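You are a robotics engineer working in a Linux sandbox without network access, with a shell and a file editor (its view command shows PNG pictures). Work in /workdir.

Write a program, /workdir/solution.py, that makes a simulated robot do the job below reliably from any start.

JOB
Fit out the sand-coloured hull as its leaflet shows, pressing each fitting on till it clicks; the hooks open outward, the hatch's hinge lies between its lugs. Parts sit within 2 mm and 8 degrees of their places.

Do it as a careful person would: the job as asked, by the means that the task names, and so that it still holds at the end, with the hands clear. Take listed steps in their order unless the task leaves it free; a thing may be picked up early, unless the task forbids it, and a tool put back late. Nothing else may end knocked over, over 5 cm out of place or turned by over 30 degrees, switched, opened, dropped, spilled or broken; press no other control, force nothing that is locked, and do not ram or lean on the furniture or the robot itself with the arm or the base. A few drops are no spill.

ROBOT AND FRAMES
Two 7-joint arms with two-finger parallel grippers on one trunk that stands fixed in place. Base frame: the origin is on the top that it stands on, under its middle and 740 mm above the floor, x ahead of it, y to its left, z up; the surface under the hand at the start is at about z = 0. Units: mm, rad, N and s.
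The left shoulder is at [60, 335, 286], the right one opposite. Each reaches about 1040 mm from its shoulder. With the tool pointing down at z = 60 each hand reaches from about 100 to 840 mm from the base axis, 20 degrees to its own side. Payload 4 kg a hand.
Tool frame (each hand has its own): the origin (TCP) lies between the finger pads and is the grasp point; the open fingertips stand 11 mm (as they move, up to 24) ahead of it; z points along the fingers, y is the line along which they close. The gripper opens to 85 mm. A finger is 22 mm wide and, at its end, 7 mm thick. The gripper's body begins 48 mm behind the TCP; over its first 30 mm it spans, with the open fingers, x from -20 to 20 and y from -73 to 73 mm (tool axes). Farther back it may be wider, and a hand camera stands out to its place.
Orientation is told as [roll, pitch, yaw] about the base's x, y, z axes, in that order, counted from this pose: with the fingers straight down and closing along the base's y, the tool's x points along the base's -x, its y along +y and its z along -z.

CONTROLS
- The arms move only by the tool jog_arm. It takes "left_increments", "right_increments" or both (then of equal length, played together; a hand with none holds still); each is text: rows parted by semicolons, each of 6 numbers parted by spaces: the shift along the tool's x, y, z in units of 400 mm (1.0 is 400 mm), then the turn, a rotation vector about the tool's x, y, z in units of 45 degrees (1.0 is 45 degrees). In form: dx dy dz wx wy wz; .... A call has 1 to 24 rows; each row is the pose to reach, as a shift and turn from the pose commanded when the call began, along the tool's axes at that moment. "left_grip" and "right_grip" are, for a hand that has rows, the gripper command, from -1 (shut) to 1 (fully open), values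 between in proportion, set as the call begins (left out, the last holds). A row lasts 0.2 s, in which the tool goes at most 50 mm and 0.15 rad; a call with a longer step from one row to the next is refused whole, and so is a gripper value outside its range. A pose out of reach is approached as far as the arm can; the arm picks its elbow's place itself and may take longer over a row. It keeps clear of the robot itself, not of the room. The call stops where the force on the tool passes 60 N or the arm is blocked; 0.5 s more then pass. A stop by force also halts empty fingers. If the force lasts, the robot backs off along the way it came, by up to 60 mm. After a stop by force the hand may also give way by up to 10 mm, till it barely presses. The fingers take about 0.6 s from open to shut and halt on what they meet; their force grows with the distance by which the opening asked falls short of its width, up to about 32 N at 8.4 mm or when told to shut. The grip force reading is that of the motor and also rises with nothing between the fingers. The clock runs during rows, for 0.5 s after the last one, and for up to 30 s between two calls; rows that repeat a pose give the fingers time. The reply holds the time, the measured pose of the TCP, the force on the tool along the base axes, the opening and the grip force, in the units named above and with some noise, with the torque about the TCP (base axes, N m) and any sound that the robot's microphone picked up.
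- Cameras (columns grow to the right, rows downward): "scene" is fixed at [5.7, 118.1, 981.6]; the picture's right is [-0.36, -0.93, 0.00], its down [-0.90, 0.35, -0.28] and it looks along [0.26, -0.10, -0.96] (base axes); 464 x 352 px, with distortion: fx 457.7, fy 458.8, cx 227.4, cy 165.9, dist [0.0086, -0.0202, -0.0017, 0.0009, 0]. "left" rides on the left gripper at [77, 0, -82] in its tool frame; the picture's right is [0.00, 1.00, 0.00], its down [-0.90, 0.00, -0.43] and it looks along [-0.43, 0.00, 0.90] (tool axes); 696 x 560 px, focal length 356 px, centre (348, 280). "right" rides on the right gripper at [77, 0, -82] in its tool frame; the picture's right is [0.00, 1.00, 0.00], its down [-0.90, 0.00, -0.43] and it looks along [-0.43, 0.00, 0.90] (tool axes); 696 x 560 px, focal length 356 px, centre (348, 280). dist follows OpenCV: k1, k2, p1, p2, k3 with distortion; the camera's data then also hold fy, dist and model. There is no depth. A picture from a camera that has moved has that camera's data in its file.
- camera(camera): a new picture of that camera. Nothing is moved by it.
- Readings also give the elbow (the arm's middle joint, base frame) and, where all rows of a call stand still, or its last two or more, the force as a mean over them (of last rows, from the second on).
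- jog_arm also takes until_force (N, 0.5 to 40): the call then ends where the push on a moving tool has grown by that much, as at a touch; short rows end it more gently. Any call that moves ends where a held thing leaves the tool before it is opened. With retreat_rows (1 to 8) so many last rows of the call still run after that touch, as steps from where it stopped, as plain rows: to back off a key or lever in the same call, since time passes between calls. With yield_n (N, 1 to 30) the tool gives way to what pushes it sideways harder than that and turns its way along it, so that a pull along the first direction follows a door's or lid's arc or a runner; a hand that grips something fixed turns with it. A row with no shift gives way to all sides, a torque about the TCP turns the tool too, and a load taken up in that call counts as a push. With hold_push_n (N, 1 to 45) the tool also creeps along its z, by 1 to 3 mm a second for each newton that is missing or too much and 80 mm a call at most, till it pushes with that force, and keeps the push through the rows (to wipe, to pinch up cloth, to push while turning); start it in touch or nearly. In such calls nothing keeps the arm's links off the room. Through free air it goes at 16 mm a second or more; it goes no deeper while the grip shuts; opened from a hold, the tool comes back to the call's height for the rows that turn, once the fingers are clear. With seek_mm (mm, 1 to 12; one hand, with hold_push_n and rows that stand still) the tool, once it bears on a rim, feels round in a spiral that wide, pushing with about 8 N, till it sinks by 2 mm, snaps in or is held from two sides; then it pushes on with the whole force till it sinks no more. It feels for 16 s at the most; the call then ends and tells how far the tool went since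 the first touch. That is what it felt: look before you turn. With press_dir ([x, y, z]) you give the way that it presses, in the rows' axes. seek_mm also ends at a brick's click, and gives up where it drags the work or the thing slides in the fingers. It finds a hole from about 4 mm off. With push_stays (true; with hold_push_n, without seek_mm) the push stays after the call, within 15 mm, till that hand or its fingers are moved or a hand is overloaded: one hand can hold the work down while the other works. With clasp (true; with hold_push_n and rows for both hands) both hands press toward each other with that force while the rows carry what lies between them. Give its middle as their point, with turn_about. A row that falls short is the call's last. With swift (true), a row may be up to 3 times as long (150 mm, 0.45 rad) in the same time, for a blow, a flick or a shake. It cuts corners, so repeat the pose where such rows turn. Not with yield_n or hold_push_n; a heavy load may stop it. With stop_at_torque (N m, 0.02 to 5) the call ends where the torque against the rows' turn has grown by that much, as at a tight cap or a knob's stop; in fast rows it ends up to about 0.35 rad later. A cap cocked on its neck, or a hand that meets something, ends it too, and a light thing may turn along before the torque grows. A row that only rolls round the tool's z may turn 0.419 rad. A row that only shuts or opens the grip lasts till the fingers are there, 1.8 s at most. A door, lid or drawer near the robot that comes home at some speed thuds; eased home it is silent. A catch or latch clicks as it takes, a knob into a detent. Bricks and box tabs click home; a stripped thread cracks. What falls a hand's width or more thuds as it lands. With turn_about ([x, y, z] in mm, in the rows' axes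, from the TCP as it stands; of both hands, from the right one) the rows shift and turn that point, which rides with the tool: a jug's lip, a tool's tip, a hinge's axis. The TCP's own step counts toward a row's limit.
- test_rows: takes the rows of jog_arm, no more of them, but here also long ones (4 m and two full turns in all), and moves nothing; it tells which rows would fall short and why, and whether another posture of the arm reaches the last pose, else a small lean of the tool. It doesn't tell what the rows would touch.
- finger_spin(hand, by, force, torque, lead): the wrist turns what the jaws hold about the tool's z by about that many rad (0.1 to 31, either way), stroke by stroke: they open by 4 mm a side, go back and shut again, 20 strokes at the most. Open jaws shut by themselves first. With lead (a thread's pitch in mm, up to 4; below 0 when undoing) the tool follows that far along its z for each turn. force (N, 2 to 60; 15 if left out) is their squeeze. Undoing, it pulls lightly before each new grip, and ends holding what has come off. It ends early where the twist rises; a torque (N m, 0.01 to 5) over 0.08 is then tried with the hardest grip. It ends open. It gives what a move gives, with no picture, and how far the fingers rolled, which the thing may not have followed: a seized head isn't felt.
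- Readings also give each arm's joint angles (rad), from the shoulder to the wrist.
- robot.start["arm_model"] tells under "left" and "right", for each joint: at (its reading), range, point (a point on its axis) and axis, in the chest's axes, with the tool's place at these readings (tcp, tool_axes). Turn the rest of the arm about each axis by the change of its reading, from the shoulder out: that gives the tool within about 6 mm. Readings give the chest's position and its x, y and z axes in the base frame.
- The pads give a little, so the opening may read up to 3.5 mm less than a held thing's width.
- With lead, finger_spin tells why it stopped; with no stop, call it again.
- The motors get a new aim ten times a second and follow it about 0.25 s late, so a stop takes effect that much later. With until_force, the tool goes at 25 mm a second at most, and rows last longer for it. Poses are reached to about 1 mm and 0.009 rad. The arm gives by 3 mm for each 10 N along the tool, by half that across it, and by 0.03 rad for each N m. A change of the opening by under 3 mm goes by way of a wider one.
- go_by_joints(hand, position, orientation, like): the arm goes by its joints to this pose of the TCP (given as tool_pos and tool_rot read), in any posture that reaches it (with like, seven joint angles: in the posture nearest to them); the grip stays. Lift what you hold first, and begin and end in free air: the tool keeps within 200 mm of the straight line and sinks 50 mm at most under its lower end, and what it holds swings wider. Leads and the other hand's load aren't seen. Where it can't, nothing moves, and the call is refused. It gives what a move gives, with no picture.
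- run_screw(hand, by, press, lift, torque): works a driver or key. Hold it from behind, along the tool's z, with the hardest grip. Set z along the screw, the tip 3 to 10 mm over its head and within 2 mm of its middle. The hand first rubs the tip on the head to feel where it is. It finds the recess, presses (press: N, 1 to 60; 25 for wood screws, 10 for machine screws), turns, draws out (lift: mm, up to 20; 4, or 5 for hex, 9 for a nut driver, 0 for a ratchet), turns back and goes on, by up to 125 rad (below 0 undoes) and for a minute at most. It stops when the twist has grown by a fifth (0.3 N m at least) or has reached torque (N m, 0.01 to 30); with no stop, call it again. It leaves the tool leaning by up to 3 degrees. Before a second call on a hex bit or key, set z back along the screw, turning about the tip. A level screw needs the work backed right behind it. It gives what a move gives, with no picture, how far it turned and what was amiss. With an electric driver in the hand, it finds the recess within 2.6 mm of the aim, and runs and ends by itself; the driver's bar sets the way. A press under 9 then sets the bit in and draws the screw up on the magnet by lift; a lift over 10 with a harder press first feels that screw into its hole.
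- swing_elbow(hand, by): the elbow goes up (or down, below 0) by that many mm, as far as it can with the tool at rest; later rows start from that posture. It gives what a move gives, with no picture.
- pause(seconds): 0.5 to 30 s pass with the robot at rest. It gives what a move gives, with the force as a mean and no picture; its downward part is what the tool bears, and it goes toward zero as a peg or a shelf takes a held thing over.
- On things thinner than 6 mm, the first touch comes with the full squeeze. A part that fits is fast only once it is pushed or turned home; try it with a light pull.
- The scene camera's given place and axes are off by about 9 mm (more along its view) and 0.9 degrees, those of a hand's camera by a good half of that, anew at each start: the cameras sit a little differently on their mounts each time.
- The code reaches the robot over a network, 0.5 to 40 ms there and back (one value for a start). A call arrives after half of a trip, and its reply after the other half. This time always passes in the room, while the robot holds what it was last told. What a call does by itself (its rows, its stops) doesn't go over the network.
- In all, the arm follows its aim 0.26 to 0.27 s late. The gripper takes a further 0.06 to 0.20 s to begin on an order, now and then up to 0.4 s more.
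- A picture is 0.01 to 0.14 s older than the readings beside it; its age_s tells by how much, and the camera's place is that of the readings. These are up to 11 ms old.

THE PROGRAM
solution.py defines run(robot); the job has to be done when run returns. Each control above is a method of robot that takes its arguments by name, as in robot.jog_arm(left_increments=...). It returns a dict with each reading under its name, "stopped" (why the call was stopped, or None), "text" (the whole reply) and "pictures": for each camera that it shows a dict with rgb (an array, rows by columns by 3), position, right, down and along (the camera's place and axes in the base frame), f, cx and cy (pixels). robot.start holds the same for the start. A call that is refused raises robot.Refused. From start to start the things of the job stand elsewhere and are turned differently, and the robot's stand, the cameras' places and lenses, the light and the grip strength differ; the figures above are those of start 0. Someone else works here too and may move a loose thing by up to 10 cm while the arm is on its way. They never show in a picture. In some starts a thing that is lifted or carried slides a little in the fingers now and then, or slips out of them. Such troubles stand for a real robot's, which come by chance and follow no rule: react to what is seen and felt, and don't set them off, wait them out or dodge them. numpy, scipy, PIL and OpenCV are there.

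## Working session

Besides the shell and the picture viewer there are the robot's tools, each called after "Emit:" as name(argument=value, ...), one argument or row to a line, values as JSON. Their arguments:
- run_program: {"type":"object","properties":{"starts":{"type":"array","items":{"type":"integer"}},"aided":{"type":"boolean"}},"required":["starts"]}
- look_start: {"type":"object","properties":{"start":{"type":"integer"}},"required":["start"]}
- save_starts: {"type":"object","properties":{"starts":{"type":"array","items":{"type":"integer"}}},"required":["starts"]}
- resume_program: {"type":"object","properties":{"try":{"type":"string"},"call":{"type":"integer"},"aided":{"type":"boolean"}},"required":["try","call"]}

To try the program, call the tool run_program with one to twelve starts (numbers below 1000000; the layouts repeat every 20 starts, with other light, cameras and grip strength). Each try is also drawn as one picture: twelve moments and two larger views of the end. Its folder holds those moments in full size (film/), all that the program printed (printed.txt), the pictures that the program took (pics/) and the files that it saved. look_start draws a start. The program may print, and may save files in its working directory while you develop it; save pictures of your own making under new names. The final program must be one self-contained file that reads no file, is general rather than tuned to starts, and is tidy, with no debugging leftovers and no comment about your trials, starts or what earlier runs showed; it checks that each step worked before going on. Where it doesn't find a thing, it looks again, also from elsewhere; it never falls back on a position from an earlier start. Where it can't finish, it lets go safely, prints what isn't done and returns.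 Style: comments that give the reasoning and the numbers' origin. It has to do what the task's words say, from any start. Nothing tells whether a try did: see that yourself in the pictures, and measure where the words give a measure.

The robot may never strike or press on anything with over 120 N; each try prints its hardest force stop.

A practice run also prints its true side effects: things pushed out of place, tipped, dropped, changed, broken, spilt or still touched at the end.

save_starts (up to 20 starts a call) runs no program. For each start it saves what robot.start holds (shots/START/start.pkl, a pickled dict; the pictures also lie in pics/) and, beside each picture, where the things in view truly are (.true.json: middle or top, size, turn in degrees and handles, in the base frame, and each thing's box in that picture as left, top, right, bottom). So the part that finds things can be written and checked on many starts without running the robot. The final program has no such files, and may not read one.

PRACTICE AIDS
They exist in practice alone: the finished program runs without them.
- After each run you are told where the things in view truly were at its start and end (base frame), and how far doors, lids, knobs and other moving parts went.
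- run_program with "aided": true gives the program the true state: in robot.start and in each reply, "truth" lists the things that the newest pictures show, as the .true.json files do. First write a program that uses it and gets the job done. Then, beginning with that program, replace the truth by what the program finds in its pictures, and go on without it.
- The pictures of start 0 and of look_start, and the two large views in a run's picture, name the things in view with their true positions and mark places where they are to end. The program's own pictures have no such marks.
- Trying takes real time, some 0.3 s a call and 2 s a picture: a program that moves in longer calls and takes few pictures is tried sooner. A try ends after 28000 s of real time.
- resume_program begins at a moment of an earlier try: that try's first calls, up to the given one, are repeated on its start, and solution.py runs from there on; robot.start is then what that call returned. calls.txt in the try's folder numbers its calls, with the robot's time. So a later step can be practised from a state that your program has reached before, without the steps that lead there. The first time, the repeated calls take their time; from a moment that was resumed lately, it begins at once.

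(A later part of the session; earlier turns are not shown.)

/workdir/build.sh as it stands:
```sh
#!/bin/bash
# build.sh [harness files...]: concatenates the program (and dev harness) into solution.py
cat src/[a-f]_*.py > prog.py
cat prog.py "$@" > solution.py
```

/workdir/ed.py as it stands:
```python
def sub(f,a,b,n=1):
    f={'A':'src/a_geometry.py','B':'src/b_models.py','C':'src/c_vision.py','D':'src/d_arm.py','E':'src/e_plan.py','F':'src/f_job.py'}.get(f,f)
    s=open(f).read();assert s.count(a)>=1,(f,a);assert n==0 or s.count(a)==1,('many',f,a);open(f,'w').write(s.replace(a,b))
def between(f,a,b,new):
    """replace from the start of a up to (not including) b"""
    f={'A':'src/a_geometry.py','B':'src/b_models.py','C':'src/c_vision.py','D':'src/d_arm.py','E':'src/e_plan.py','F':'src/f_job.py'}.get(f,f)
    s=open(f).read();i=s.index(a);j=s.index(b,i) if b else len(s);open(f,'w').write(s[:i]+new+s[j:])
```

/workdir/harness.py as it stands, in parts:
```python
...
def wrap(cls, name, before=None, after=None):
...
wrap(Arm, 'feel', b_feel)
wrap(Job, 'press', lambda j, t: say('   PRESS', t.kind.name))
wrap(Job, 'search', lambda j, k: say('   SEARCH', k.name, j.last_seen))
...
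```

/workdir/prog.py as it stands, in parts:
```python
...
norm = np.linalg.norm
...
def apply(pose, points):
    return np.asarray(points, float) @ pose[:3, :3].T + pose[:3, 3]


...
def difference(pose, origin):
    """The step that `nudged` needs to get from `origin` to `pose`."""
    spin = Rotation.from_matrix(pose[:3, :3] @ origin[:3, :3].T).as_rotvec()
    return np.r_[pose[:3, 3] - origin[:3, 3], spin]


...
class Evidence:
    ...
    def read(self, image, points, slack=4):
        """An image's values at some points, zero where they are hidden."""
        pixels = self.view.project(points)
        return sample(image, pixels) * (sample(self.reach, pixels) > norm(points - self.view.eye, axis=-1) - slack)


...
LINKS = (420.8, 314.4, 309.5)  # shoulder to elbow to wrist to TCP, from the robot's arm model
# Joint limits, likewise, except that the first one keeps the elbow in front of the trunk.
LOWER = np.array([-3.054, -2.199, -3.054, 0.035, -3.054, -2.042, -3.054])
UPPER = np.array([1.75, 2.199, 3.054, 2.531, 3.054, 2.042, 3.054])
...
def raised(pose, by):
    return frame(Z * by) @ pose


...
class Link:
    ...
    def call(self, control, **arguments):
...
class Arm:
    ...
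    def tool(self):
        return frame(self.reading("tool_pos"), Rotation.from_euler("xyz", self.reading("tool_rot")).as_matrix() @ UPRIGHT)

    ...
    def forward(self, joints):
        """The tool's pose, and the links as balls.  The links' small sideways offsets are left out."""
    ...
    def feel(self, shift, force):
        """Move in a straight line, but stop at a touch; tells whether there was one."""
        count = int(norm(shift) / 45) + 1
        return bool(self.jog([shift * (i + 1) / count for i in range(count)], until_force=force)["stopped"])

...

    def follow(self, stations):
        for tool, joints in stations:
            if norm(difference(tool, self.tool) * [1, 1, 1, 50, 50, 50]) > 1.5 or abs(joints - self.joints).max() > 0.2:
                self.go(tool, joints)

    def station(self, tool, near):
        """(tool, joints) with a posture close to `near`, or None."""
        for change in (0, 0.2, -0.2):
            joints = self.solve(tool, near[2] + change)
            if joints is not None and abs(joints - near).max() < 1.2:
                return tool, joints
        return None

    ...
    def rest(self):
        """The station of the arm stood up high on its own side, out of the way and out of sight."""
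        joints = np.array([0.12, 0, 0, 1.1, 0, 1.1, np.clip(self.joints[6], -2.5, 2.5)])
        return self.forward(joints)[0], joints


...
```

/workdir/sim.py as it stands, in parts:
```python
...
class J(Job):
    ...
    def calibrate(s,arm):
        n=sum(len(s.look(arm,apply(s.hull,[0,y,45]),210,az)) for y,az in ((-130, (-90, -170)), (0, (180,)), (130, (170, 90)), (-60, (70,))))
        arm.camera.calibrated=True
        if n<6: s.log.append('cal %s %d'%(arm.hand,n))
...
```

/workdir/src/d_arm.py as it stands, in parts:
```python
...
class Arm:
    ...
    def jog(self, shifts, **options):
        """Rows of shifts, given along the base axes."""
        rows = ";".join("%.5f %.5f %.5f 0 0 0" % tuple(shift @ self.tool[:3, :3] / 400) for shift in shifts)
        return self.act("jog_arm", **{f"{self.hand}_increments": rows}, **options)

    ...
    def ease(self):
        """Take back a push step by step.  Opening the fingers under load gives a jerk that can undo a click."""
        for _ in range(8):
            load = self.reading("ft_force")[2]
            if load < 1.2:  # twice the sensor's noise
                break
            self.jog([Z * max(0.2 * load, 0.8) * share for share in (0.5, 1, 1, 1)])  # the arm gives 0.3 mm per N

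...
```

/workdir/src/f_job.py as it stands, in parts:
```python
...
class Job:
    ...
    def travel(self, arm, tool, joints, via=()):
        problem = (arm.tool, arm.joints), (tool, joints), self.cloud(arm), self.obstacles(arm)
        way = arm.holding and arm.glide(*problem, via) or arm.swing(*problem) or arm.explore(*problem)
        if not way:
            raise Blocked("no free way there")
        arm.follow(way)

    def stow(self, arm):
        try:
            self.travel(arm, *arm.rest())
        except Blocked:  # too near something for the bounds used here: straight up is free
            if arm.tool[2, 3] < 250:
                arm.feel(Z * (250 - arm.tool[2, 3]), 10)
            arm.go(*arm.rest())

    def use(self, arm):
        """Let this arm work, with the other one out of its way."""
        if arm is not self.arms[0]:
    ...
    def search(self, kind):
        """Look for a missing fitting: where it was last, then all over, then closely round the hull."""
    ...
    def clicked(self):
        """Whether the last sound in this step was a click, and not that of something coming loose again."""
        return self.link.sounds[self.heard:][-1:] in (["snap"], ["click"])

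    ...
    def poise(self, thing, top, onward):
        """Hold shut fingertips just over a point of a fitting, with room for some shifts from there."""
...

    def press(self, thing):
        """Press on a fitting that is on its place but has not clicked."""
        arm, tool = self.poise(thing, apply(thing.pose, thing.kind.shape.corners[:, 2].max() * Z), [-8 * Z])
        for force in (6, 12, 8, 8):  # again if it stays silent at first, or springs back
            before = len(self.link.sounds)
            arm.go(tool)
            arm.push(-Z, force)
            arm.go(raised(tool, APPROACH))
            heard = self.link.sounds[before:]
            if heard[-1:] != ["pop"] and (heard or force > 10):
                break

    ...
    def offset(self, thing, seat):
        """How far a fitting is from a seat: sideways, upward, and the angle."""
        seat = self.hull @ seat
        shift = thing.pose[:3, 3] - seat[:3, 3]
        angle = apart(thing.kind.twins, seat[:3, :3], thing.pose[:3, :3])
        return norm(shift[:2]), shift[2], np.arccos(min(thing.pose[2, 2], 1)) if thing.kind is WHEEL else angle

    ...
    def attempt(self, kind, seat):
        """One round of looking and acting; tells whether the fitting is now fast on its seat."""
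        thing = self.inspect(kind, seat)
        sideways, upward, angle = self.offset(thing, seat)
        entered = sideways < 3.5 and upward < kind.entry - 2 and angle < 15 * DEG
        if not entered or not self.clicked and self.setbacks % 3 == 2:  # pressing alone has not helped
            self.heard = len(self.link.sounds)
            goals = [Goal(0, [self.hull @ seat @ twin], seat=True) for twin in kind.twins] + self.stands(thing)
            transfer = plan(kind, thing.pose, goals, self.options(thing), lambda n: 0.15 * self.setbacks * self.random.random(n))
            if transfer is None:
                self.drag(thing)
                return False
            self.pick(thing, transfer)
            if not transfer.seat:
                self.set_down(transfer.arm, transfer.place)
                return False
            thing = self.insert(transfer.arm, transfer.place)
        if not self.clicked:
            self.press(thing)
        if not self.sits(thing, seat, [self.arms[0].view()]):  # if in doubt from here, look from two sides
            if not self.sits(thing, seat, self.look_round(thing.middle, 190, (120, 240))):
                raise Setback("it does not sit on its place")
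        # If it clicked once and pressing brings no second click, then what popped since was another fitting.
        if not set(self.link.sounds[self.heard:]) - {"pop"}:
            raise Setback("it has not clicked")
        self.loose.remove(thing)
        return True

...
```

```bash
cd /workdir; python3 - <<'E'
import re
out=[]
for run,ns in (('025_start118',(315,351,352,316)),('024_start7',(817,))):
    T=open(f'runs/{run}/trace.txt').read();R=open(f'runs/{run}/replies.txt').read()
    for n in ns:
        a=eval(re.search(r'\[%d\] !! refused.*?(\{.*\})'%n,T)[1])
        blk=re.search(r'#%d .*?(?=\n#\d+ )'%n,R,re.S)[0];h=a['hand']
        g=lambda k:eval(re.search(h+'[_ ]'+k+r': (.*)',blk)[1])
        out.append((dict(hand=h,position=g('tool_pos'),orientation=g('tool_rot'),like=g('joint angles')),a))
open('probe1.py','w').write('''
CASES=%r
np.set_printoptions(suppress=True,precision=2,linewidth=200)
def run(robot):
    j=Job(robot);L,R=j.arms
    L.go(*L.rest());R.go(*R.rest())
    def go(a):
        try: j.link.call('go_by_joints',**a);return True
        except Blocked as e: return False
    def by(q):
        try: R.go(R.forward(q)[0],q);return True
        except Setback as e: return False
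    for a,b in CASES:
        qa,qb=np.array(a['like']),np.array(b['like'])
        up=R.station(raised(R.forward(qa)[0],150),qa) or (0,qa)
        def home():
            for q in np.linspace(R.joints,up[1],5)[1:]: by(q)
            return go(a)
        print('start',home(),R.joints,'->',qb)
        print('  direct',go(b),R.joints)
        home()
        for t in np.linspace(0,1,7)[1:]:
            t0=j.link.readings['time_s'];q=qa+t*(qb-qa);print('   ',round(t,2),by(q),R.joints,R.tool[:3,3],round(j.link.readings['time_s']-t0,1))
        R.feel(Z*150,10)
'''%out)
E
./build.sh probe1.py; grep -c "!! refused" runs/02[1-5]*/trace.txt | grep -v ":0"; grep -h "!! refused" runs/02[1-4]*/trace.txt | sed 's/\(\.[0-9][0-9]\)[0-9]*/\1/g' | cut -c1-250 | head -20
```

```text
runs/021_start12/trace.txt:3
runs/021_start16/trace.txt:3
runs/021_start2/trace.txt:1
runs/021_start3/trace.txt:6
runs/024_start7/trace.txt:1
runs/024_start9/trace.txt:9
runs/025_start110/trace.txt:5
runs/025_start118/trace.txt:4
[592] !! refused go_by_joints it found no way there; nothing moved {'hand': 'left', 'position': [460.56, 279.65, 184.31], 'like': [0.47, 0.64, -0.11, 1.64, 0.62, 1.40, 0.47], 'orientation': [-0.12, -0.71, 1.85]}
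[1183] !! refused go_by_joints it found no way there; nothing moved {'hand': 'left', 'position': [255.06, 6.19, 60.0], 'like': [1.23, 1.07, 0.0, 1.29, 0.25, 1.60, 0.23], 'orientation': [-0.00, -0.85, 1.57]}
[1184] !! refused go_by_joints it found no way there; nothing moved {'hand': 'left', 'position': [255.06, 6.19, 62.39], 'like': [1.23, 1.06, 0.0, 1.29, 0.25, 1.60, 0.23], 'orientation': [-0.00, -0.85, 1.57]}
[1169] !! refused go_by_joints it found no way there; nothing moved {'hand': 'right', 'position': [30.67, -138.47, 317.6], 'like': [-2.67, 0.23, 1.09, 2.11, 0.47, 1.53, -2.38], 'orientation': [-6.66e-16, 0.90, -2.90]}
[1169] !! refused go_by_joints it found no way there; nothing moved {'hand': 'right', 'position': [22.82, -150.08, 318.1], 'like': [-2.60, 0.09, 1.09, 2.09, 0.45, 1.59, -1.06], 'orientation': [0.78, 0.12, -1.47]}
[1225] !! refused go_by_joints it found no way there; nothing moved {'hand': 'right', 'position': [229.55, -61.52, 147.76], 'like': [1.08, 0.69, -0.11, 1.64, 0.21, 1.45, 0.12], 'orientation': [0.00, -0.65, -1.71]}
[538] !! refused go_by_joints it found no way there; nothing moved {'hand': 'left', 'position': [243.29, -55.53, 75.9], 'like': [0.91, 1.11, 0.0, 1.09, -0.29, 1.72, 2.82], 'orientation': [0.00, 0.83, -0.52]}
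[772] !! refused go_by_joints it found no way there; nothing moved {'hand': 'right', 'position': [235.55, -63.29, 97.38], 'like': [0.20, 0.69, 0.0, 2.34, -1.17, 0.90, -0.11], 'orientation': [-4.44e-16, -0.87, 2.09]}
[799] !! refused go_by_joints it found no way there; nothing moved {'hand': 'right', 'position': [235.75, -63.63, 93.80], 'like': [0.20, 0.70, 0.0, 2.34, -1.18, 0.90, -0.10], 'orientation': [8.88e-16, -0.87, 2.09]}
[824] !! refused go_by_joints it found no way there; nothing moved {'hand': 'right', 'position': [225.00, -23.11, 50.03], 'like': [1.27, 1.06, 0.0, 1.38, 0.22, 1.54, 0.18], 'orientation': [-7.77e-16, -0.87, -1.57]}
[851] !! refused go_by_joints it found no way there; nothing moved {'hand': 'right', 'position': [235.75, -63.63, 61.80], 'like': [0.20, 0.81, 0.0, 2.34, -1.26, 0.86, 0.01], 'orientation': [8.88e-16, -0.87, 2.09]}
[878] !! refused go_by_joints it found no way there; nothing moved {'hand': 'right', 'position': [214.62, -27.02, 53.16], 'like': [1.28, 1.00, -0.35, 1.62, 0.65, 1.47, 0.09], 'orientation': [-6.66e-16, -0.87, -1.04]}
[905] !! refused go_by_joints it found no way there; nothing moved {'hand': 'right', 'position': [242.57, -55.14, 73.68], 'like': [0.45, 0.72, 0.0, 2.03, -0.71, 0.95, -0.39], 'orientation': [0.0, -0.69, 2.61]}
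[817] !! refused go_by_joints it found no way there; nothing moved {'hand': 'right', 'position': [235.33, -62.79, 45.98], 'like': [0.18, 0.89, 0.0, 2.32, -1.28, 0.88, 0.08], 'orientation': [0.01, -0.90, 2.08]}
[582] !! refused go_by_joints it found no way there; nothing moved {'hand': 'right', 'position': [265.30, -92.56, 57.8], 'like': [0.18, 0.72, 0.0, 2.31, -1.14, 0.76, -0.11], 'orientation': [-0.01, -0.72, 2.10]}
[583] !! refused go_by_joints it found no way there; nothing moved {'hand': 'right', 'position': [265.30, -92.56, 57.25], 'like': [0.18, 0.72, 0.0, 2.31, -1.15, 0.76, -0.11], 'orientation': [-0.01, -0.72, 2.10]}
[620] !! refused go_by_joints it found no way there; nothing moved {'hand': 'right', 'position': [254.81, -54.59, 48.8], 'like': [1.18, 0.92, 0.0, 1.60, 0.25, 1.30, 0.23], 'orientation': [-0.00, -0.71, -1.56]}
[621] !! refused go_by_joints it found no way there; nothing moved {'hand': 'right', 'position': [254.81, -54.59, 48.49], 'like': [1.18, 0.92, 0.0, 1.60, 0.25, 1.30, 0.23], 'orientation': [-0.00, -0.71, -1.56]}
[655] !! refused go_by_joints it found no way there; nothing moved {'hand': 'right', 'position': [274.69, -86.13, 50.9], 'like': [0.33, 0.82, 0.0, 1.95, -0.65, 1.01, -0.31], 'orientation': [-0.00, -0.74, 2.61]}
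[656] !! refused go_by_joints it found no way there; nothing moved {'hand': 'right', 'position': [266.49, -94.48, 50.02], 'like': [0.16, 0.76, 0.0, 2.30, -1.14, 0.77, -0.10], 'orientation': [-0.00, -0.74, 2.09]}Traceback (most recent call last):
  File "<stdin>", line 9, in <module>
  File "<stdin>", line 8, in <lambda>
TypeError: 'NoneType' object is not subscriptable
cat: probe1.py: No such file or directory
```

Emit:
run_program(
  starts=[118],
  aided=true,
)

```text
start 118: the program ran to its end; ended at 1128 s after 640 calls; force stops 0; side effects: none; picture: runs/026_start118/film.png
truly, at the start (base frame, mm): large mud flap middle [260.0, 284.0, 27.0], turned -83.0 degrees; large mud flap middle [264.0, 249.0, 27.0], turned -83.0 degrees; large mud flap middle [269.0, 213.0, 27.0], turned -83.0 degrees; large mud flap middle [273.0, 177.0, 27.0], turned -83.0 degrees; large tow hook middle [278.0, 138.0, 26.0], turned -83.0 degrees; large tow hook middle [315.0, 75.0, 7.0], turned 27.0 degrees; large spare wheel middle [193.0, 113.0, 7.0], turned 140.0 degrees; large armour plate middle [333.0, -180.0, 5.0], turned -1.0 degrees; large hatch cover middle [168.0, 190.0, 6.0], turned -162.0 degrees; large stowage box middle [256.0, -143.0, 11.0], turned -84.0 degrees; large sand-coloured hull middle [415.0, 65.0, 36.0], turned -90.0 degrees; leaflet middle [624.0, 83.0, 133.0], turned -91.0 degrees; fittings rack middle [271.0, 195.0, 8.0], turned -83.0 degrees; road wheel middle [409.0, -268.0, 10.0], turned -90.0 degrees; road wheel middle [337.0, -268.0, 10.0], turned -90.0 degrees; toothed drive wheel middle [481.0, -268.0, 10.0], turned -90.0 degrees
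truly, at the end (base frame, mm): large mud flap middle [363.0, 217.0, 35.0], turned -90.0 degrees; large mud flap middle [467.0, 217.0, 35.0], turned 90.0 degrees; large mud flap middle [363.0, -97.0, 35.0], turned -90.0 degrees; large mud flap middle [467.0, -97.0, 35.0], turned -90.0 degrees; large tow hook middle [399.0, -98.0, 43.0], turned -90.0 degrees; large tow hook middle [431.0, -98.0, 43.0], turned -90.0 degrees; large spare wheel middle [415.0, -60.0, 59.0], turned 83.0 degrees; large armour plate middle [415.0, 40.0, 57.0], turned 90.0 degrees; large hatch cover middle [415.0, 127.0, 58.0], turned -89.0 degrees; large stowage box middle [415.0, 222.0, 41.0], turned 90.0 degrees
All ten fittings have clicked on and sit in their places.
```

```bash
cd /workdir; cat > mkprobe.py <<'E'
import re
out=[]
for run,ns in (('025_start118',(315,351,316)),('024_start7',(817,)),('024_start9',(582,620))):
    T=open(f'runs/{run}/trace.txt').read();R=open(f'runs/{run}/replies.txt').read()
    for n in ns:
        a=eval(re.search(r'\[%d\] !! refused.*?(\{.*\})'%n,T)[1]);h=a['hand']
        blk=R[:R.index('\n#%d '%(n+1))]
        g=lambda k:eval(re.findall(h+'[_ ]'+k+r': (.*)',blk)[-1])
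        out.append((dict(hand=h,position=g('tool_pos'),orientation=g('tool_rot'),like=g('joint angles')),a))
print(out[-1])
open('probe1.py','w').write('''
CASES=%r
np.set_printoptions(suppress=True,precision=2,linewidth=200)
def run(robot):
    j=Job(robot);L,R=j.arms
    L.go(*L.rest());R.go(*R.rest())
    def go(a):
        try: j.link.call('go_by_joints',**a);return True
        except Blocked as e: return False
    def by(q):
        try: R.go(R.forward(q)[0],q);return True
        except Setback as e: return False
    for a,b in CASES:
        qa,qb=np.array(a['like']),np.array(b['like'])
        up=R.station(raised(R.forward(qa)[0],150),qa) or (0,qa)
        def home():
            R.feel(Z*100,10)
            for q in np.linspace(R.joints,up[1],5)[1:]: by(q)
            return go(a)
        print('start',home(),R.joints,'->',qb)
        print('  direct',go(b),R.joints)
        home()
        for t in np.linspace(0,1,7)[1:]:
            t0=j.link.readings['time_s'];q=qa+t*(qb-qa);print('   ',round(t,2),by(q),R.joints,R.tool[:3,3],round(j.link.readings['time_s']-t0,1))
'''%out)
E
python3 mkprobe.py && ./build.sh probe1.py
```

```text
({'hand': 'right', 'position': [264.4, -91.6, 49.0], 'orientation': [-0.004, 0.942, -1.096], 'like': [0.651, 1.117, 0.852, 2.293, -1.328, 1.641, -2.866]}, {'hand': 'right', 'position': [254.81647344555415, -54.59183539801415, 48.8], 'like': [1.1806271380664572, 0.9258772811342375, 0.0, 1.6003620957716214, 0.25535070996538556, 1.3047632400085671, 0.23370290733051569], 'orientation': [-0.008763631154302676, -0.7172875904719067, -1.5678553696622934]})
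```

Emit:
run_program(
  starts=[118],
  aided=true,
)

```text
start 118: the program ran to its end; ended at 322 s after 116 calls; force stops 0; side effects: none; picture: runs/027_start118/film.png
truly, at the start (base frame, mm): large mud flap middle [260.0, 284.0, 27.0], turned -83.0 degrees; large mud flap middle [264.0, 249.0, 27.0], turned -83.0 degrees; large mud flap middle [269.0, 213.0, 27.0], turned -83.0 degrees; large mud flap middle [273.0, 177.0, 27.0], turned -83.0 degrees; large tow hook middle [278.0, 138.0, 26.0], turned -83.0 degrees; large tow hook middle [315.0, 75.0, 7.0], turned 27.0 degrees; large spare wheel middle [193.0, 113.0, 7.0], turned 140.0 degrees; large armour plate middle [333.0, -180.0, 5.0], turned -1.0 degrees; large hatch cover middle [168.0, 190.0, 6.0], turned -162.0 degrees; large stowage box middle [256.0, -143.0, 11.0], turned -84.0 degrees; large sand-coloured hull middle [415.0, 65.0, 36.0], turned -90.0 degrees; leaflet middle [624.0, 83.0, 133.0], turned -91.0 degrees; fittings rack middle [271.0, 195.0, 8.0], turned -83.0 degrees; road wheel middle [409.0, -268.0, 10.0], turned -90.0 degrees; road wheel middle [337.0, -268.0, 10.0], turned -90.0 degrees; toothed drive wheel middle [481.0, -268.0, 10.0], turned -90.0 degrees
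truly, at the end (base frame, mm): large mud flap middle [260.0, 284.0, 27.0], turned -83.0 degrees; large mud flap middle [264.0, 249.0, 27.0], turned -83.0 degrees; large mud flap middle [269.0, 213.0, 27.0], turned -83.0 degrees; large mud flap middle [273.0, 177.0, 27.0], turned -83.0 degrees; large tow hook middle [278.0, 138.0, 26.0], turned -83.0 degrees; large tow hook middle [315.0, 75.0, 7.0], turned 27.0 degrees; large spare wheel middle [193.0, 113.0, 7.0], turned 140.0 degrees; large armour plate middle [333.0, -180.0, 5.0], turned -1.0 degrees; large hatch cover middle [168.0, 190.0, 6.0], turned -162.0 degrees; large stowage box middle [215.0, -171.0, 11.0], turned -107.0 degrees; large sand-coloured hull middle [415.0, 65.0, 36.0], turned -90.0 degrees; road wheel middle [265.0, -268.0, 10.0], turned -90.0 degrees; road wheel middle [337.0, -268.0, 10.0], turned -90.0 degrees; fittings rack middle [271.0, 195.0, 8.0], turned -83.0 degrees; road wheel middle [409.0, -268.0, 10.0], turned -90.0 degrees; road wheel middle [265.0, -340.0, 10.0], turned -90.0 degrees
 True [1.27 1.03 0.   1.39 0.22 1.56 0.21]
    0.17 True [ 0.99  1.11 -0.8   1.61  0.82  1.71  2.5 ] [213.9 -39.9  76.6] 2.1
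    0.33 True [ 1.05  1.1  -0.64  1.57  0.7   1.68  2.05] [212.4 -50.6  72.8] 2.1
    0.5 True [ 1.1   1.08 -0.48  1.53  0.58  1.65  1.59] [211.6 -54.4  70. ] 2.1
    0.67 True [ 1.16  1.06 -0.32  1.48  0.45  1.62  1.14] [212.3 -51.3  66.9] 2.0
    0.83 True [ 1.2   1.05 -0.17  1.44  0.34  1.59  0.66] [216.4 -41.1  63.5] 2.1
    1.0 True [ 1.26  1.04 -0.01  1.39  0.22  1.56  0.2 ] [224.6 -23.6  61.6] 2.1
start True [ 0.68  1.18 -0.74  1.39  0.49  1.6   2.67] -> [ 0.19  0.89  0.    2.33 -1.29  0.88  0.08]
  direct True [ 0.18  0.89 -0.01  2.33 -1.28  0.87  0.08]
    0.17 True [ 0.59  1.15 -0.63  1.54  0.21  1.48  2.23] [181.4 -62.3  50.2] 2.1
    0.33 True [ 0.51  1.1  -0.5   1.69 -0.09  1.36  1.8 ] [139.7 -70.9  70.8] 2.0
    0.5 True [ 0.43  1.04 -0.36  1.85 -0.4   1.24  1.38] [122.5 -57.1  85.5] 1.9
    0.67 True [ 0.35  0.99 -0.23  2.01 -0.7   1.12  0.96] [137.6 -36.5  87.5] 2.0
    0.83 True [ 0.26  0.94 -0.14  2.17 -0.98  0.99  0.5 ] [180.8 -32.4  71.8] 2.0
    1.0 True [ 0.18  0.89 -0.01  2.33 -1.28  0.88  0.08] [235.9 -62.9  46.1] 2.0
start True [-0.49  1.1  -0.78  2.24 -0.38  0.45  2.36] -> [ 0.19  0.72  0.    2.32 -1.15  0.76 -0.12]
  direct True [ 0.17  0.72 -0.01  2.32 -1.14  0.76 -0.13]
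    0.17 True [-0.39  1.07 -0.67  2.23 -0.45  0.49  1.9 ] [246.4 -99.7  42.1] 2.1
    0.33 True [-0.27  0.99 -0.52  2.25 -0.62  0.56  1.52] [ 234.  -105.8   39.8] 1.9
    0.5 True [-0.15  0.92 -0.38  2.26 -0.75  0.61  1.11] [ 230.3 -108.5   39.5] 1.9
    0.67 True [-0.04  0.86 -0.26  2.28 -0.88  0.66  0.7 ] [ 234.5 -106.6   41.5] 1.9
    0.83 True [ 0.05  0.79 -0.15  2.3  -1.    0.7   0.28] [ 246.2 -101.4   47.4] 2.0
    1.0 True [ 0.17  0.72 -0.01  2.32 -1.14  0.76 -0.12] [265.  -92.7  58.3] 1.9
start True [ 0.65  1.12  0.85  2.29 -1.33  1.64 -2.87] -> [1.18 0.93 0.   1.6  0.26 1.3  0.23]
  direct True [ 1.17  0.93 -0.02  1.6   0.27  1.31  0.23]
    0.17 True [ 0.74  1.06  0.71  2.2  -1.05  1.58 -2.35] [179.2 -92.1  72.5] 2.2
    0.33 True [ 0.82  1.03  0.56  2.08 -0.79  1.52 -1.84] [ 134.  -121.8   83. ] 2.2
    0.5 True [ 0.91  1.    0.41  1.96 -0.52  1.47 -1.33] [ 130.1 -154.8   81.7] 2.2
    0.67 True [ 0.99  0.98  0.27  1.84 -0.26  1.41 -0.81] [ 162.5 -166.2   70.2] 2.3
    0.83 True [ 1.08  0.95  0.12  1.72  0.01  1.36 -0.3 ] [ 211.8 -134.1   55.6] 2.2
    1.0 True [ 1.16  0.93 -0.02  1.6   0.27  1.31  0.22] [254.5 -54.7  48.6] 2.3
```

```bash
cd /workdir; grep "start\|direct" runs/027_start118/printed.txt; grep -h "!! refused\|XX" runs/024_start9/trace.txt | cut -c1-90 | head -30; grep -h "!! refused\|XX" runs/021_start3/trace.txt | cut -c1-90; cat runs/026_start118/calls.txt | grep -i "refus" | head
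```

```text
start True [ 0.94  1.11 -0.94  1.69  0.94  1.71  2.95] -> [ 0.21  0.76  0.    2.36 -1.25  0.87 -0.  ]
  direct True [ 0.2   0.76  0.    2.36 -1.25  0.87  0.  ]
start True [ 1.26  0.84 -0.31  1.67  0.58  1.44  0.19] -> [ 0.92  1.19 -1.1   1.63  0.95  1.98  2.88]
  direct True [ 0.95  1.2  -1.06  1.6   0.96  1.96  2.9 ]
start True [ 0.93  1.1  -0.98  1.69  0.93  1.75  2.96] -> [1.27 1.03 0.   1.4  0.22 1.56 0.21]
  direct True [1.27 1.03 0.   1.39 0.22 1.56 0.21]
start True [ 0.68  1.18 -0.74  1.39  0.49  1.6   2.67] -> [ 0.19  0.89  0.    2.33 -1.29  0.88  0.08]
  direct True [ 0.18  0.89 -0.01  2.33 -1.28  0.87  0.08]
start True [-0.49  1.1  -0.78  2.24 -0.38  0.45  2.36] -> [ 0.19  0.72  0.    2.32 -1.15  0.76 -0.12]
  direct True [ 0.17  0.72 -0.01  2.32 -1.14  0.76 -0.13]
start True [ 0.65  1.12  0.85  2.29 -1.33  1.64 -2.87] -> [1.18 0.93 0.   1.6  0.26 1.3  0.23]
  direct True [ 1.17  0.93 -0.02  1.6   0.27  1.31  0.23]
[76] XX attempt Dropped forced
[145] XX attempt Dropped forced
[216] XX attempt Dropped forced
[381] XX attempt Dropped forced
[485] XX attempt Dropped forced
[582] !! refused go_by_joints it found no way there; nothing moved {'hand': 'right', 'posi
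[582] XX attempt Blocked it found no way there; nothing moved
[583] !! refused go_by_joints it found no way there; nothing moved {'hand': 'right', 'posi
[620] !! refused go_by_joints it found no way there; nothing moved {'hand': 'right', 'posi
[620] XX attempt Blocked it found no way there; nothing moved
[621] !! refused go_by_joints it found no way there; nothing moved {'hand': 'right', 'posi
[655] !! refused go_by_joints it found no way there; nothing moved {'hand': 'right', 'posi
[655] XX attempt Blocked it found no way there; nothing moved
[656] !! refused go_by_joints it found no way there; nothing moved {'hand': 'right', 'posi
[718] !! refused go_by_joints it found no way there; nothing moved {'hand': 'right', 'posi
[718] XX attempt Blocked it found no way there; nothing moved
[719] !! refused go_by_joints it found no way there; nothing moved {'hand': 'right', 'posi
[857] XX attempt Dropped forced
[970] XX attempt Dropped forced
[1036] XX attempt Setback the fingers did not close on it
[1177] XX attempt Dropped forced
[1254] XX attempt Dropped forced
[1279] XX attempt Setback the left arm was stopped on its way
[1350] XX attempt Dropped forced
[1401] !! refused go_by_joints it found no way there; nothing moved {'hand': 'right', 'pos
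[1401] XX attempt Blocked it found no way there; nothing moved
[72] XX attempt Dropped forced
[220] XX attempt Dropped forced
[288] XX attempt Dropped forced
[332] XX attempt Setback it is no longer where it was
[422] XX attempt Setback it is not to be found
[513] XX attempt Dropped forced
[625] XX attempt Dropped forced
[712] XX attempt Dropped forced
[770] XX attempt Setback it lies askew in the fingers
[772] !! refused go_by_joints it found no way there; nothing moved {'hand': 'right', 'posi
[797] XX attempt Setback it lies askew in the fingers
[799] !! refused go_by_joints it found no way there; nothing moved {'hand': 'right', 'posi
[823] XX attempt Setback it lies askew in the fingers
[824] !! refused go_by_joints it found no way there; nothing moved {'hand': 'right', 'posi
[849] XX attempt Setback it lies askew in the fingers
[851] !! refused go_by_joints it found no way there; nothing moved {'hand': 'right', 'posi
[877] XX attempt Setback it lies askew in the fingers
[878] !! refused go_by_joints it found no way there; nothing moved {'hand': 'right', 'posi
[903] XX attempt Setback it lies askew in the fingers
[905] !! refused go_by_joints it found no way there; nothing moved {'hand': 'right', 'posi
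[932] XX attempt Setback it lies askew in the fingers
[1010] XX attempt Dropped forced
[1176] XX attempt Dropped forced
[1367] XX attempt Dropped forced
[1502] XX attempt Blocked the fingers cannot get at it
[1511] XX attempt Blocked the fingers cannot get at it
[1520] XX attempt Blocked the fingers cannot get at it
[1529] XX attempt Blocked the fingers cannot get at it
[1572] XX attempt Blocked the fingers cannot get at it
[1581] XX attempt Blocked the fingers cannot get at it
[1590] XX attempt Blocked the fingers cannot get at it
[1599] XX attempt Blocked the fingers cannot get at it
[1608] XX attempt Blocked the fingers cannot get at it
[1617] XX attempt Blocked the fingers cannot get at it
[1626] XX attempt Blocked the fingers cannot get at it
[1635] XX attempt Blocked the fingers cannot get at it
[1644] XX attempt Blocked the fingers cannot get at it
[1653] XX attempt Blocked the fingers cannot get at it
[1662] XX attempt Blocked the fingers cannot get at it
[1671] XX attempt Blocked the fingers cannot get at it
[1698] XX attempt Dropped forced
```

```bash
cd /workdir; python3 - <<'E'
from ed import *
sub('D','''    def follow(self, stations):
        for tool, joints in stations:
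            if norm(difference(tool, self.tool) * [1, 1, 1, 50, 50, 50]) > 1.5 or abs(joints - self.joints).max() > 0.2:
                self.go(tool, joints)
''','''    def follow(self, stations):
        """Go through (tool, joints) stations.  The robot refuses wide swings, sooner with a load, so they go in parts."""
        for tool, joints in stations:
            change = abs(joints - self.joints)
            parts = int(change.max() / 0.7 if self.holding else change[:6].max() / 1.2) + 1
            for between in np.linspace(self.joints, joints, parts + 1)[1:-1]:
                self.go(self.forward(between)[0], between)
            if change.max() > 0.2 or norm(difference(tool, self.tool) * [1, 1, 1, 50, 50, 50]) > 1.5:
                self.go(tool, joints)
''')
sub('D','''# Joint limits, likewise, except that the first one keeps the elbow in front of the trunk.
LOWER = np.array([-3.054,''','''# Joint limits, likewise, except that the first one keeps the arm from winding round behind the trunk.
LOWER = np.array([-2.3,''')
sub('F','''        except Blocked:  # too near something for the bounds used here: straight up is free
            if arm.tool[2, 3] < 250:
                arm.feel(Z * (250 - arm.tool[2, 3]), 10)
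            arm.go(*arm.rest())
''','''        except Blocked:  # too near something for the bounds used here: straight up is free
            arm.feel(Z * max(300 - arm.tool[2, 3], 20), 10)
            try:
                self.travel(arm, *arm.rest())
            except Blocked:  # up there only the robot itself is near, and it keeps clear of that by itself
                arm.follow([arm.rest()])
''')
sub('F','''    def press(self, thing):
        """Press on a fitting that is on its place but has not clicked."""
        arm, tool = self.poise(thing, apply(thing.pose, thing.kind.shape.corners[:, 2].max() * Z), [-8 * Z])
''','''    def press(self, thing, seat):
        """Press on a fitting that is on its place but has not clicked."""
        stroke = 4 + max(self.offset(thing, seat)[1], 0)
        arm, tool = self.poise(thing, apply(thing.pose, thing.kind.shape.corners[:, 2].max() * Z), [-stroke * Z])
''')
sub('F','''            self.press(thing)
        if not self.sits''','''            self.press(thing, seat)
        if not self.sits''')
sub('F','''                        self.press(thing)
''','''                        self.press(thing, seat)
''')
s=open('harness.py').read().replace("wrap(Job, 'press', lambda j, t: say","wrap(Job, 'press', lambda j, t, seat: say");open('harness.py','w').write(s)
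E
./build.sh harness.py; (timeout 570 python3 sim.py 2 2 0 1 2 3 4 5 6 7 8 9 > v/s0.txt & timeout 570 python3 sim.py 2 2 10 11 12 13 14 15 16 17 18 19 > v/s1.txt; wait); cat v/s0.txt v/s1.txt | sed 's/\[[a-z ]* z[-0-9]* at \[[^]]*\]\]//g; s/\( |\)\+/ |/g' | cut -c1-220
```

```text
Traceback (most recent call last):
  File "/workdir/sim.py", line 97, in <module>
    try: j.work()
         ~~~~~~^^
  File "/workdir/prog.py", line 1822, in work
    self.fit(number)
    ~~~~~~~~^^^^^^^^
  File "/workdir/sim.py", line 81, in fit
    try: super().fit(n)
         ~~~~~~~~~~~^^^
  File "/workdir/prog.py", line 1787, in fit
    if self.attempt(kind, seat):
       ~~~~~~~~~~~~^^^^^^^^^^^^
  File "/workdir/sim.py", line 75, in attempt
    try: return super().attempt(k,seat)
                ~~~~~~~~~~~~~~~^^^^^^^^
  File "/workdir/prog.py", line 1730, in attempt
    thing = self.inspect(kind, seat)
  File "/workdir/prog.py", line 1507, in inspect
    self.search(kind)
    ~~~~~~~~~~~^^^^^^
  File "/workdir/prog.py", line 1498, in search
    self.survey()
    ~~~~~~~~~~~^^
  File "/workdir/prog.py", line 1484, in survey
    arm, ((x0, x1), (y0, y1)) = self.arms[0], self.bench
                                              ^^^^^^^^^^
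  File "/workdir/prog.py", line 1304, in bench
    x, y = self.hull[:2, 3]
           ~~~~~~~~~^^^^^^^
TypeError: 'NoneType' object is not subscriptable
Traceback (most recent call last):
  File "/workdir/sim.py", line 97, in <module>
    try: j.work()
         ~~~~~~^^
  File "/workdir/prog.py", line 1822, in work
    self.fit(number)
    ~~~~~~~~^^^^^^^^
  File "/workdir/sim.py", line 81, in fit
    try: super().fit(n)
         ~~~~~~~~~~~^^^
  File "/workdir/prog.py", line 1787, in fit
    if self.attempt(kind, seat):
       ~~~~~~~~~~~~^^^^^^^^^^^^
  File "/workdir/sim.py", line 75, in attempt
    try: return super().attempt(k,seat)
                ~~~~~~~~~~~~~~~^^^^^^^^
  File "/workdir/prog.py", line 1730, in attempt
    thing = self.inspect(kind, seat)
  File "/workdir/prog.py", line 1507, in inspect
    self.search(kind)
    ~~~~~~~~~~~^^^^^^
  File "/workdir/prog.py", line 1498, in search
    self.survey()
    ~~~~~~~~~~~^^
  File "/workdir/prog.py", line 1484, in survey
    arm, ((x0, x1), (y0, y1)) = self.arms[0], self.bench
                                              ^^^^^^^^^^
  File "/workdir/prog.py", line 1304, in bench
    x, y = self.hull[:2, 3]
           ~~~~~~~~~^^^^^^^
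TypeError: 'NoneType' object is not subscriptable
```

```bash
cd /workdir; sed -i 's/        arm.camera.calibrated=True/        arm.camera.calibrated=True;s.cradled=s.hull;s.leaflet=leaflet(100,0,(-260,260))/' sim.py; (timeout 570 python3 sim.py 2 2 0 1 2 3 4 5 6 7 8 9 > v/s0.txt & timeout 570 python3 sim.py 2 2 10 11 12 13 14 15 16 17 18 19 > v/s1.txt; wait); cat v/s0.txt v/s1.txt | sed 's/\[[a-z ]* z[-0-9]* at \[[^]]*\]\]//g; s/\( *|\)\+/ |/g' | cut -c1-220
```

```text
0 10 52s 362 ['r', 'l'] | picks 3 | picks 4
1 10 43s 333 ['l'] | picks 3 | picks 3
2 10 68s 368 ['r', 'l'] | picks 3 | picks 3 | 
3 10 65s 400 ['r', 'l'] | picks 3 | picks 3 | picks 3
4 10 44s 407 ['r', 'l'] | picks 4 | picks 3 | picks 3
5 10 41s 336 ['r', 'l'] | 
6 10 51s 413 ['l', 'r'] | picks 3 | picks 3 | picks 3 | 
7 10 75s 509 ['r', 'l'] | picks 3 | picks 4 | picks 3 | picks 3 | picks 4 | 
8 10 26s 339 ['r', 'l'] | picks 3 | picks 3
9 10 18s 340 ['r', 'l'] | picks 3 | picks 3
10 10 74s 328 ['l', 'r'] | picks 3 | 
11 10 51s 438 ['r', 'l'] | picks 4 | picks 3 | picks 3 | picks 3
12 10 43s 423 ['l', 'r'] | picks 3 | picks 3 | picks 3 | picks 3
13 10 54s 367 ['r', 'l'] | picks 3 | picks 3
14 10 50s 347 ['r', 'l'] | picks 3 | 
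15 10 39s 352 ['l'] | picks 3 | picks 4
16 10 46s 314 ['l'] | picks 3 | 
17 10 37s 393 ['l', 'r'] | picks 4 | picks 3 | picks 2
18 10 30s 327 ['r', 'l'] | picks 3
19 10 31s 348 ['r', 'l'] | picks 3 | picks 3
```

```bash
cd /workdir; cat > st2.py <<'E'
import re,glob,sys,numpy as np
np.set_printoptions(suppress=True,precision=1)
for d in sorted(glob.glob('runs/%s*'%sys.argv[1])):
    T=open(d+'/trace.txt').read();B={}
    for blk in re.split(r'\n(?=#\d+ )','\n'+open(d+'/replies.txt').read()):
        m=re.match(r'#(\d+) (\w+) (.*)',blk)
        if m: B[int(m[1])]=(m[2],m[3],blk)
    kind=None
    for l in T.split('\n'):
        m=re.search(r'== attempt (.*?) \[(.*?)\]',l)
        if m: kind=m[1];seat=m[2].split()[:2]
        m=re.match(r'\[(\d+)\]    push (\d+) .* foot \[(.*?)\]',l)
        if m and 'heard: snap' in B[int(m[1])][2] and kind==sys.argv[2]:
            n=int(m[1]);h=re.search('left|right',B[n][1])[0];out=''
            while B[n][0]=='jog_arm':
                g=lambda k:np.array(eval(re.search(h+'_'+k+r': (.*)',B[n][2])[1]))
                out+=' %s%s%s'%('G' if 'grip' in B[n][1] or abs(g('grasp_force'))<5 else '',g('ft_force'),' POP' if 'heard: pop' in B[n][2] else '');n+=1
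            print(d[-3:],seat[0],seat[1][:4],out)
E
python3 st2.py 025 'mud flap'
```

```text
101 52. -161  [-1.7  2.4  6.4] [-0.9  0.9  5. ] [-0.6  1.1  2.4] [ 0.7 -3.1 -0.2] POP G[-0.3 -0.2 -0.5]
101 -52. -161  [-0.4  0.9  4.6] [-0.4  1.4  4.1] [-0.9  1.4  4.5] [ 1.  -1.7  0.9] G[ 0.6 -0.4  0. ]
101 52. 152.  [-2.7  1.6  7. ] [-1.8  2.6  3.4] [-0.4  2.2 -0.3] POP G[ 0.2 -0.4 -0.4]
101 -52. 152.  [-3.2 -0.9  6. ] [-1.1  0.3  3.8] [ 0.  -0.1  0.3] G[-0.1 -0.3 -0.1]
102 52. -161  [-1.3  1.2  5.5] [-1.7  0.6  4.3] [-0.2  0.7  3. ] [ 0.1 -0.1  1. ] POP G[ 0.  -0.4  0.4]
102 -52. -161  [-1.9  2.9  5.5] [-1.2  0.3  2.9] [ 0.  -1.4  0.2] POP G[ 0.1  0.9 -0.2]
102 52. 152.  [-2.1  0.4  7.3] [-1.1  0.1  2.6] [-0.3 -0.1  0.5] G[0.5 0.  0.3]
102 -52. 152.  [-1.  -0.4  5.9] [-0.6  0.3  3.2] [-0.7 -1.7  0.3] G[ 0.1 -0.4  0.2]
103 52. -161  [-3.1  3.7  5.2] [-2.6  3.4  4. ] [-1.2  1.6  1.1] POP G[ 0.1  0.7 -0.5]
103 -52. -161  [-0.9  0.2  6.1] [-0.2 -1.1  4.1] [-0.5 -2.3  2.2] [-1.3 -2.3 -0.1] G[ 0.   0.3 -0.2]
103 52. 152.  [-1.   1.9  6.4] [-0.3  0.4  3.4] [0.  0.2 2.5] [0.8 0.6 0.9] G[-0.3  0.3  0.3]
103 -52. 152.  [-1.7  0.2  5.4] [-2.6  1.9  5.9] [-0.9  1.3 -0.2] G[0.4 0.3 0. ]
110 52. -161  [-1.7  0.9  6.4] [-0.8  0.7  4.6] [0.4 0.  2.3] [-2.7  2.2  0.7] G[ 0.1  0.4 -0.4]
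110 -52. -161  [-2.8  2.5  6.5] [-2.5  2.7  3.7] [-2.9  0.6  0.6] POP G[-0.9  0.3  0.1]
110 52. 152.  [-1.3  0.2  4.6] [-1.2 -1.   2.3] [ 0.8  2.  -0.7] G[-0.1  0.9  0.6]
110 -52. 152.  [-0.9 -2.5  5.8] [-1.7 -1.7  4.8] [ 1.  -1.9 -0.6] POP G[-0.5 -0.2  0.6]
111 52. -161  [-2.6  3.7  5.8] [-1.6  2.1  2.3] [-1.   3.3  0.5] POP G[-0.6  1.2  0. ]
111 -52. -161  [-0.2  0.3  5. ] [0.3 0.1 4.3] [ 1.2 -1.7  2.4] [-1.1 -1.1  0.3] G[0.1 0.5 0.4]
111 52. 152.  [-1.  -0.1  6.1] [ 0.5 -2.   2.4] [ 0.9 -2.6  2.9] [ 1.1 -2.4  0.4] POP G[-0.5 -1.1  0.2]
111 -52. 152.  [ 1.6 -0.9  1. ] G[-0.3  0.3 -0.3]
118 52. -161  [-2.   2.3  5.3] [-0.9  2.6  3.8] [-1.   2.2  4.1] [-1.1  1.1  2.2] [0.4 0.9 1. ] G[ 0.4 -0.2 -0.4]
118 -52. -161  [-0.3  0.3  6.2] [-1.5  1.   4.3] [ 1.5 -2.2  2.1] [-1.6 -1.7  0.6] G[0.6 0.3 0.3]
118 52. 152.  [-1.6  0.2  7.9] [ 0.5 -2.1  2.4] [ 0.   0.4 -0.1] G[ 0.1 -0.4  0.6]
118 -52. 152.  [0.6 2.2 5.6] [-0.1  1.3  3.2] [0.  1.2 0.7] POP G[ 0.2  0.4 -0.4]
```

```bash
cd /workdir; python3 - <<'E'
from ed import *
sub('D','''            if load < 1.2:  # twice the sensor's noise
                break
            self.jog([Z * max(0.2 * load, 0.8) * share for share in (0.5, 1, 1, 1)])''','''            if load < 3.5:
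                break
            self.jog([Z * 0.3 * max(load - 3, 2) * share for share in (0.5, 1, 1, 1)])''')
E
grep -n -A9 "def ease" src/d_arm.py; ./build.sh harness.py
```

```text
183:    def ease(self):
184-        """Take back a push step by step.  Opening the fingers under load gives a jerk that can undo a click."""
185-        for _ in range(8):
186-            load = self.reading("ft_force")[2]
187-            if load < 3.5:
188-                break
189-            self.jog([Z * 0.3 * max(load - 3, 2) * share for share in (0.5, 1, 1, 1)])  # the arm gives 0.3 mm per N
190-
191-    def grip(self, opening):
192-        self.holding = None
```

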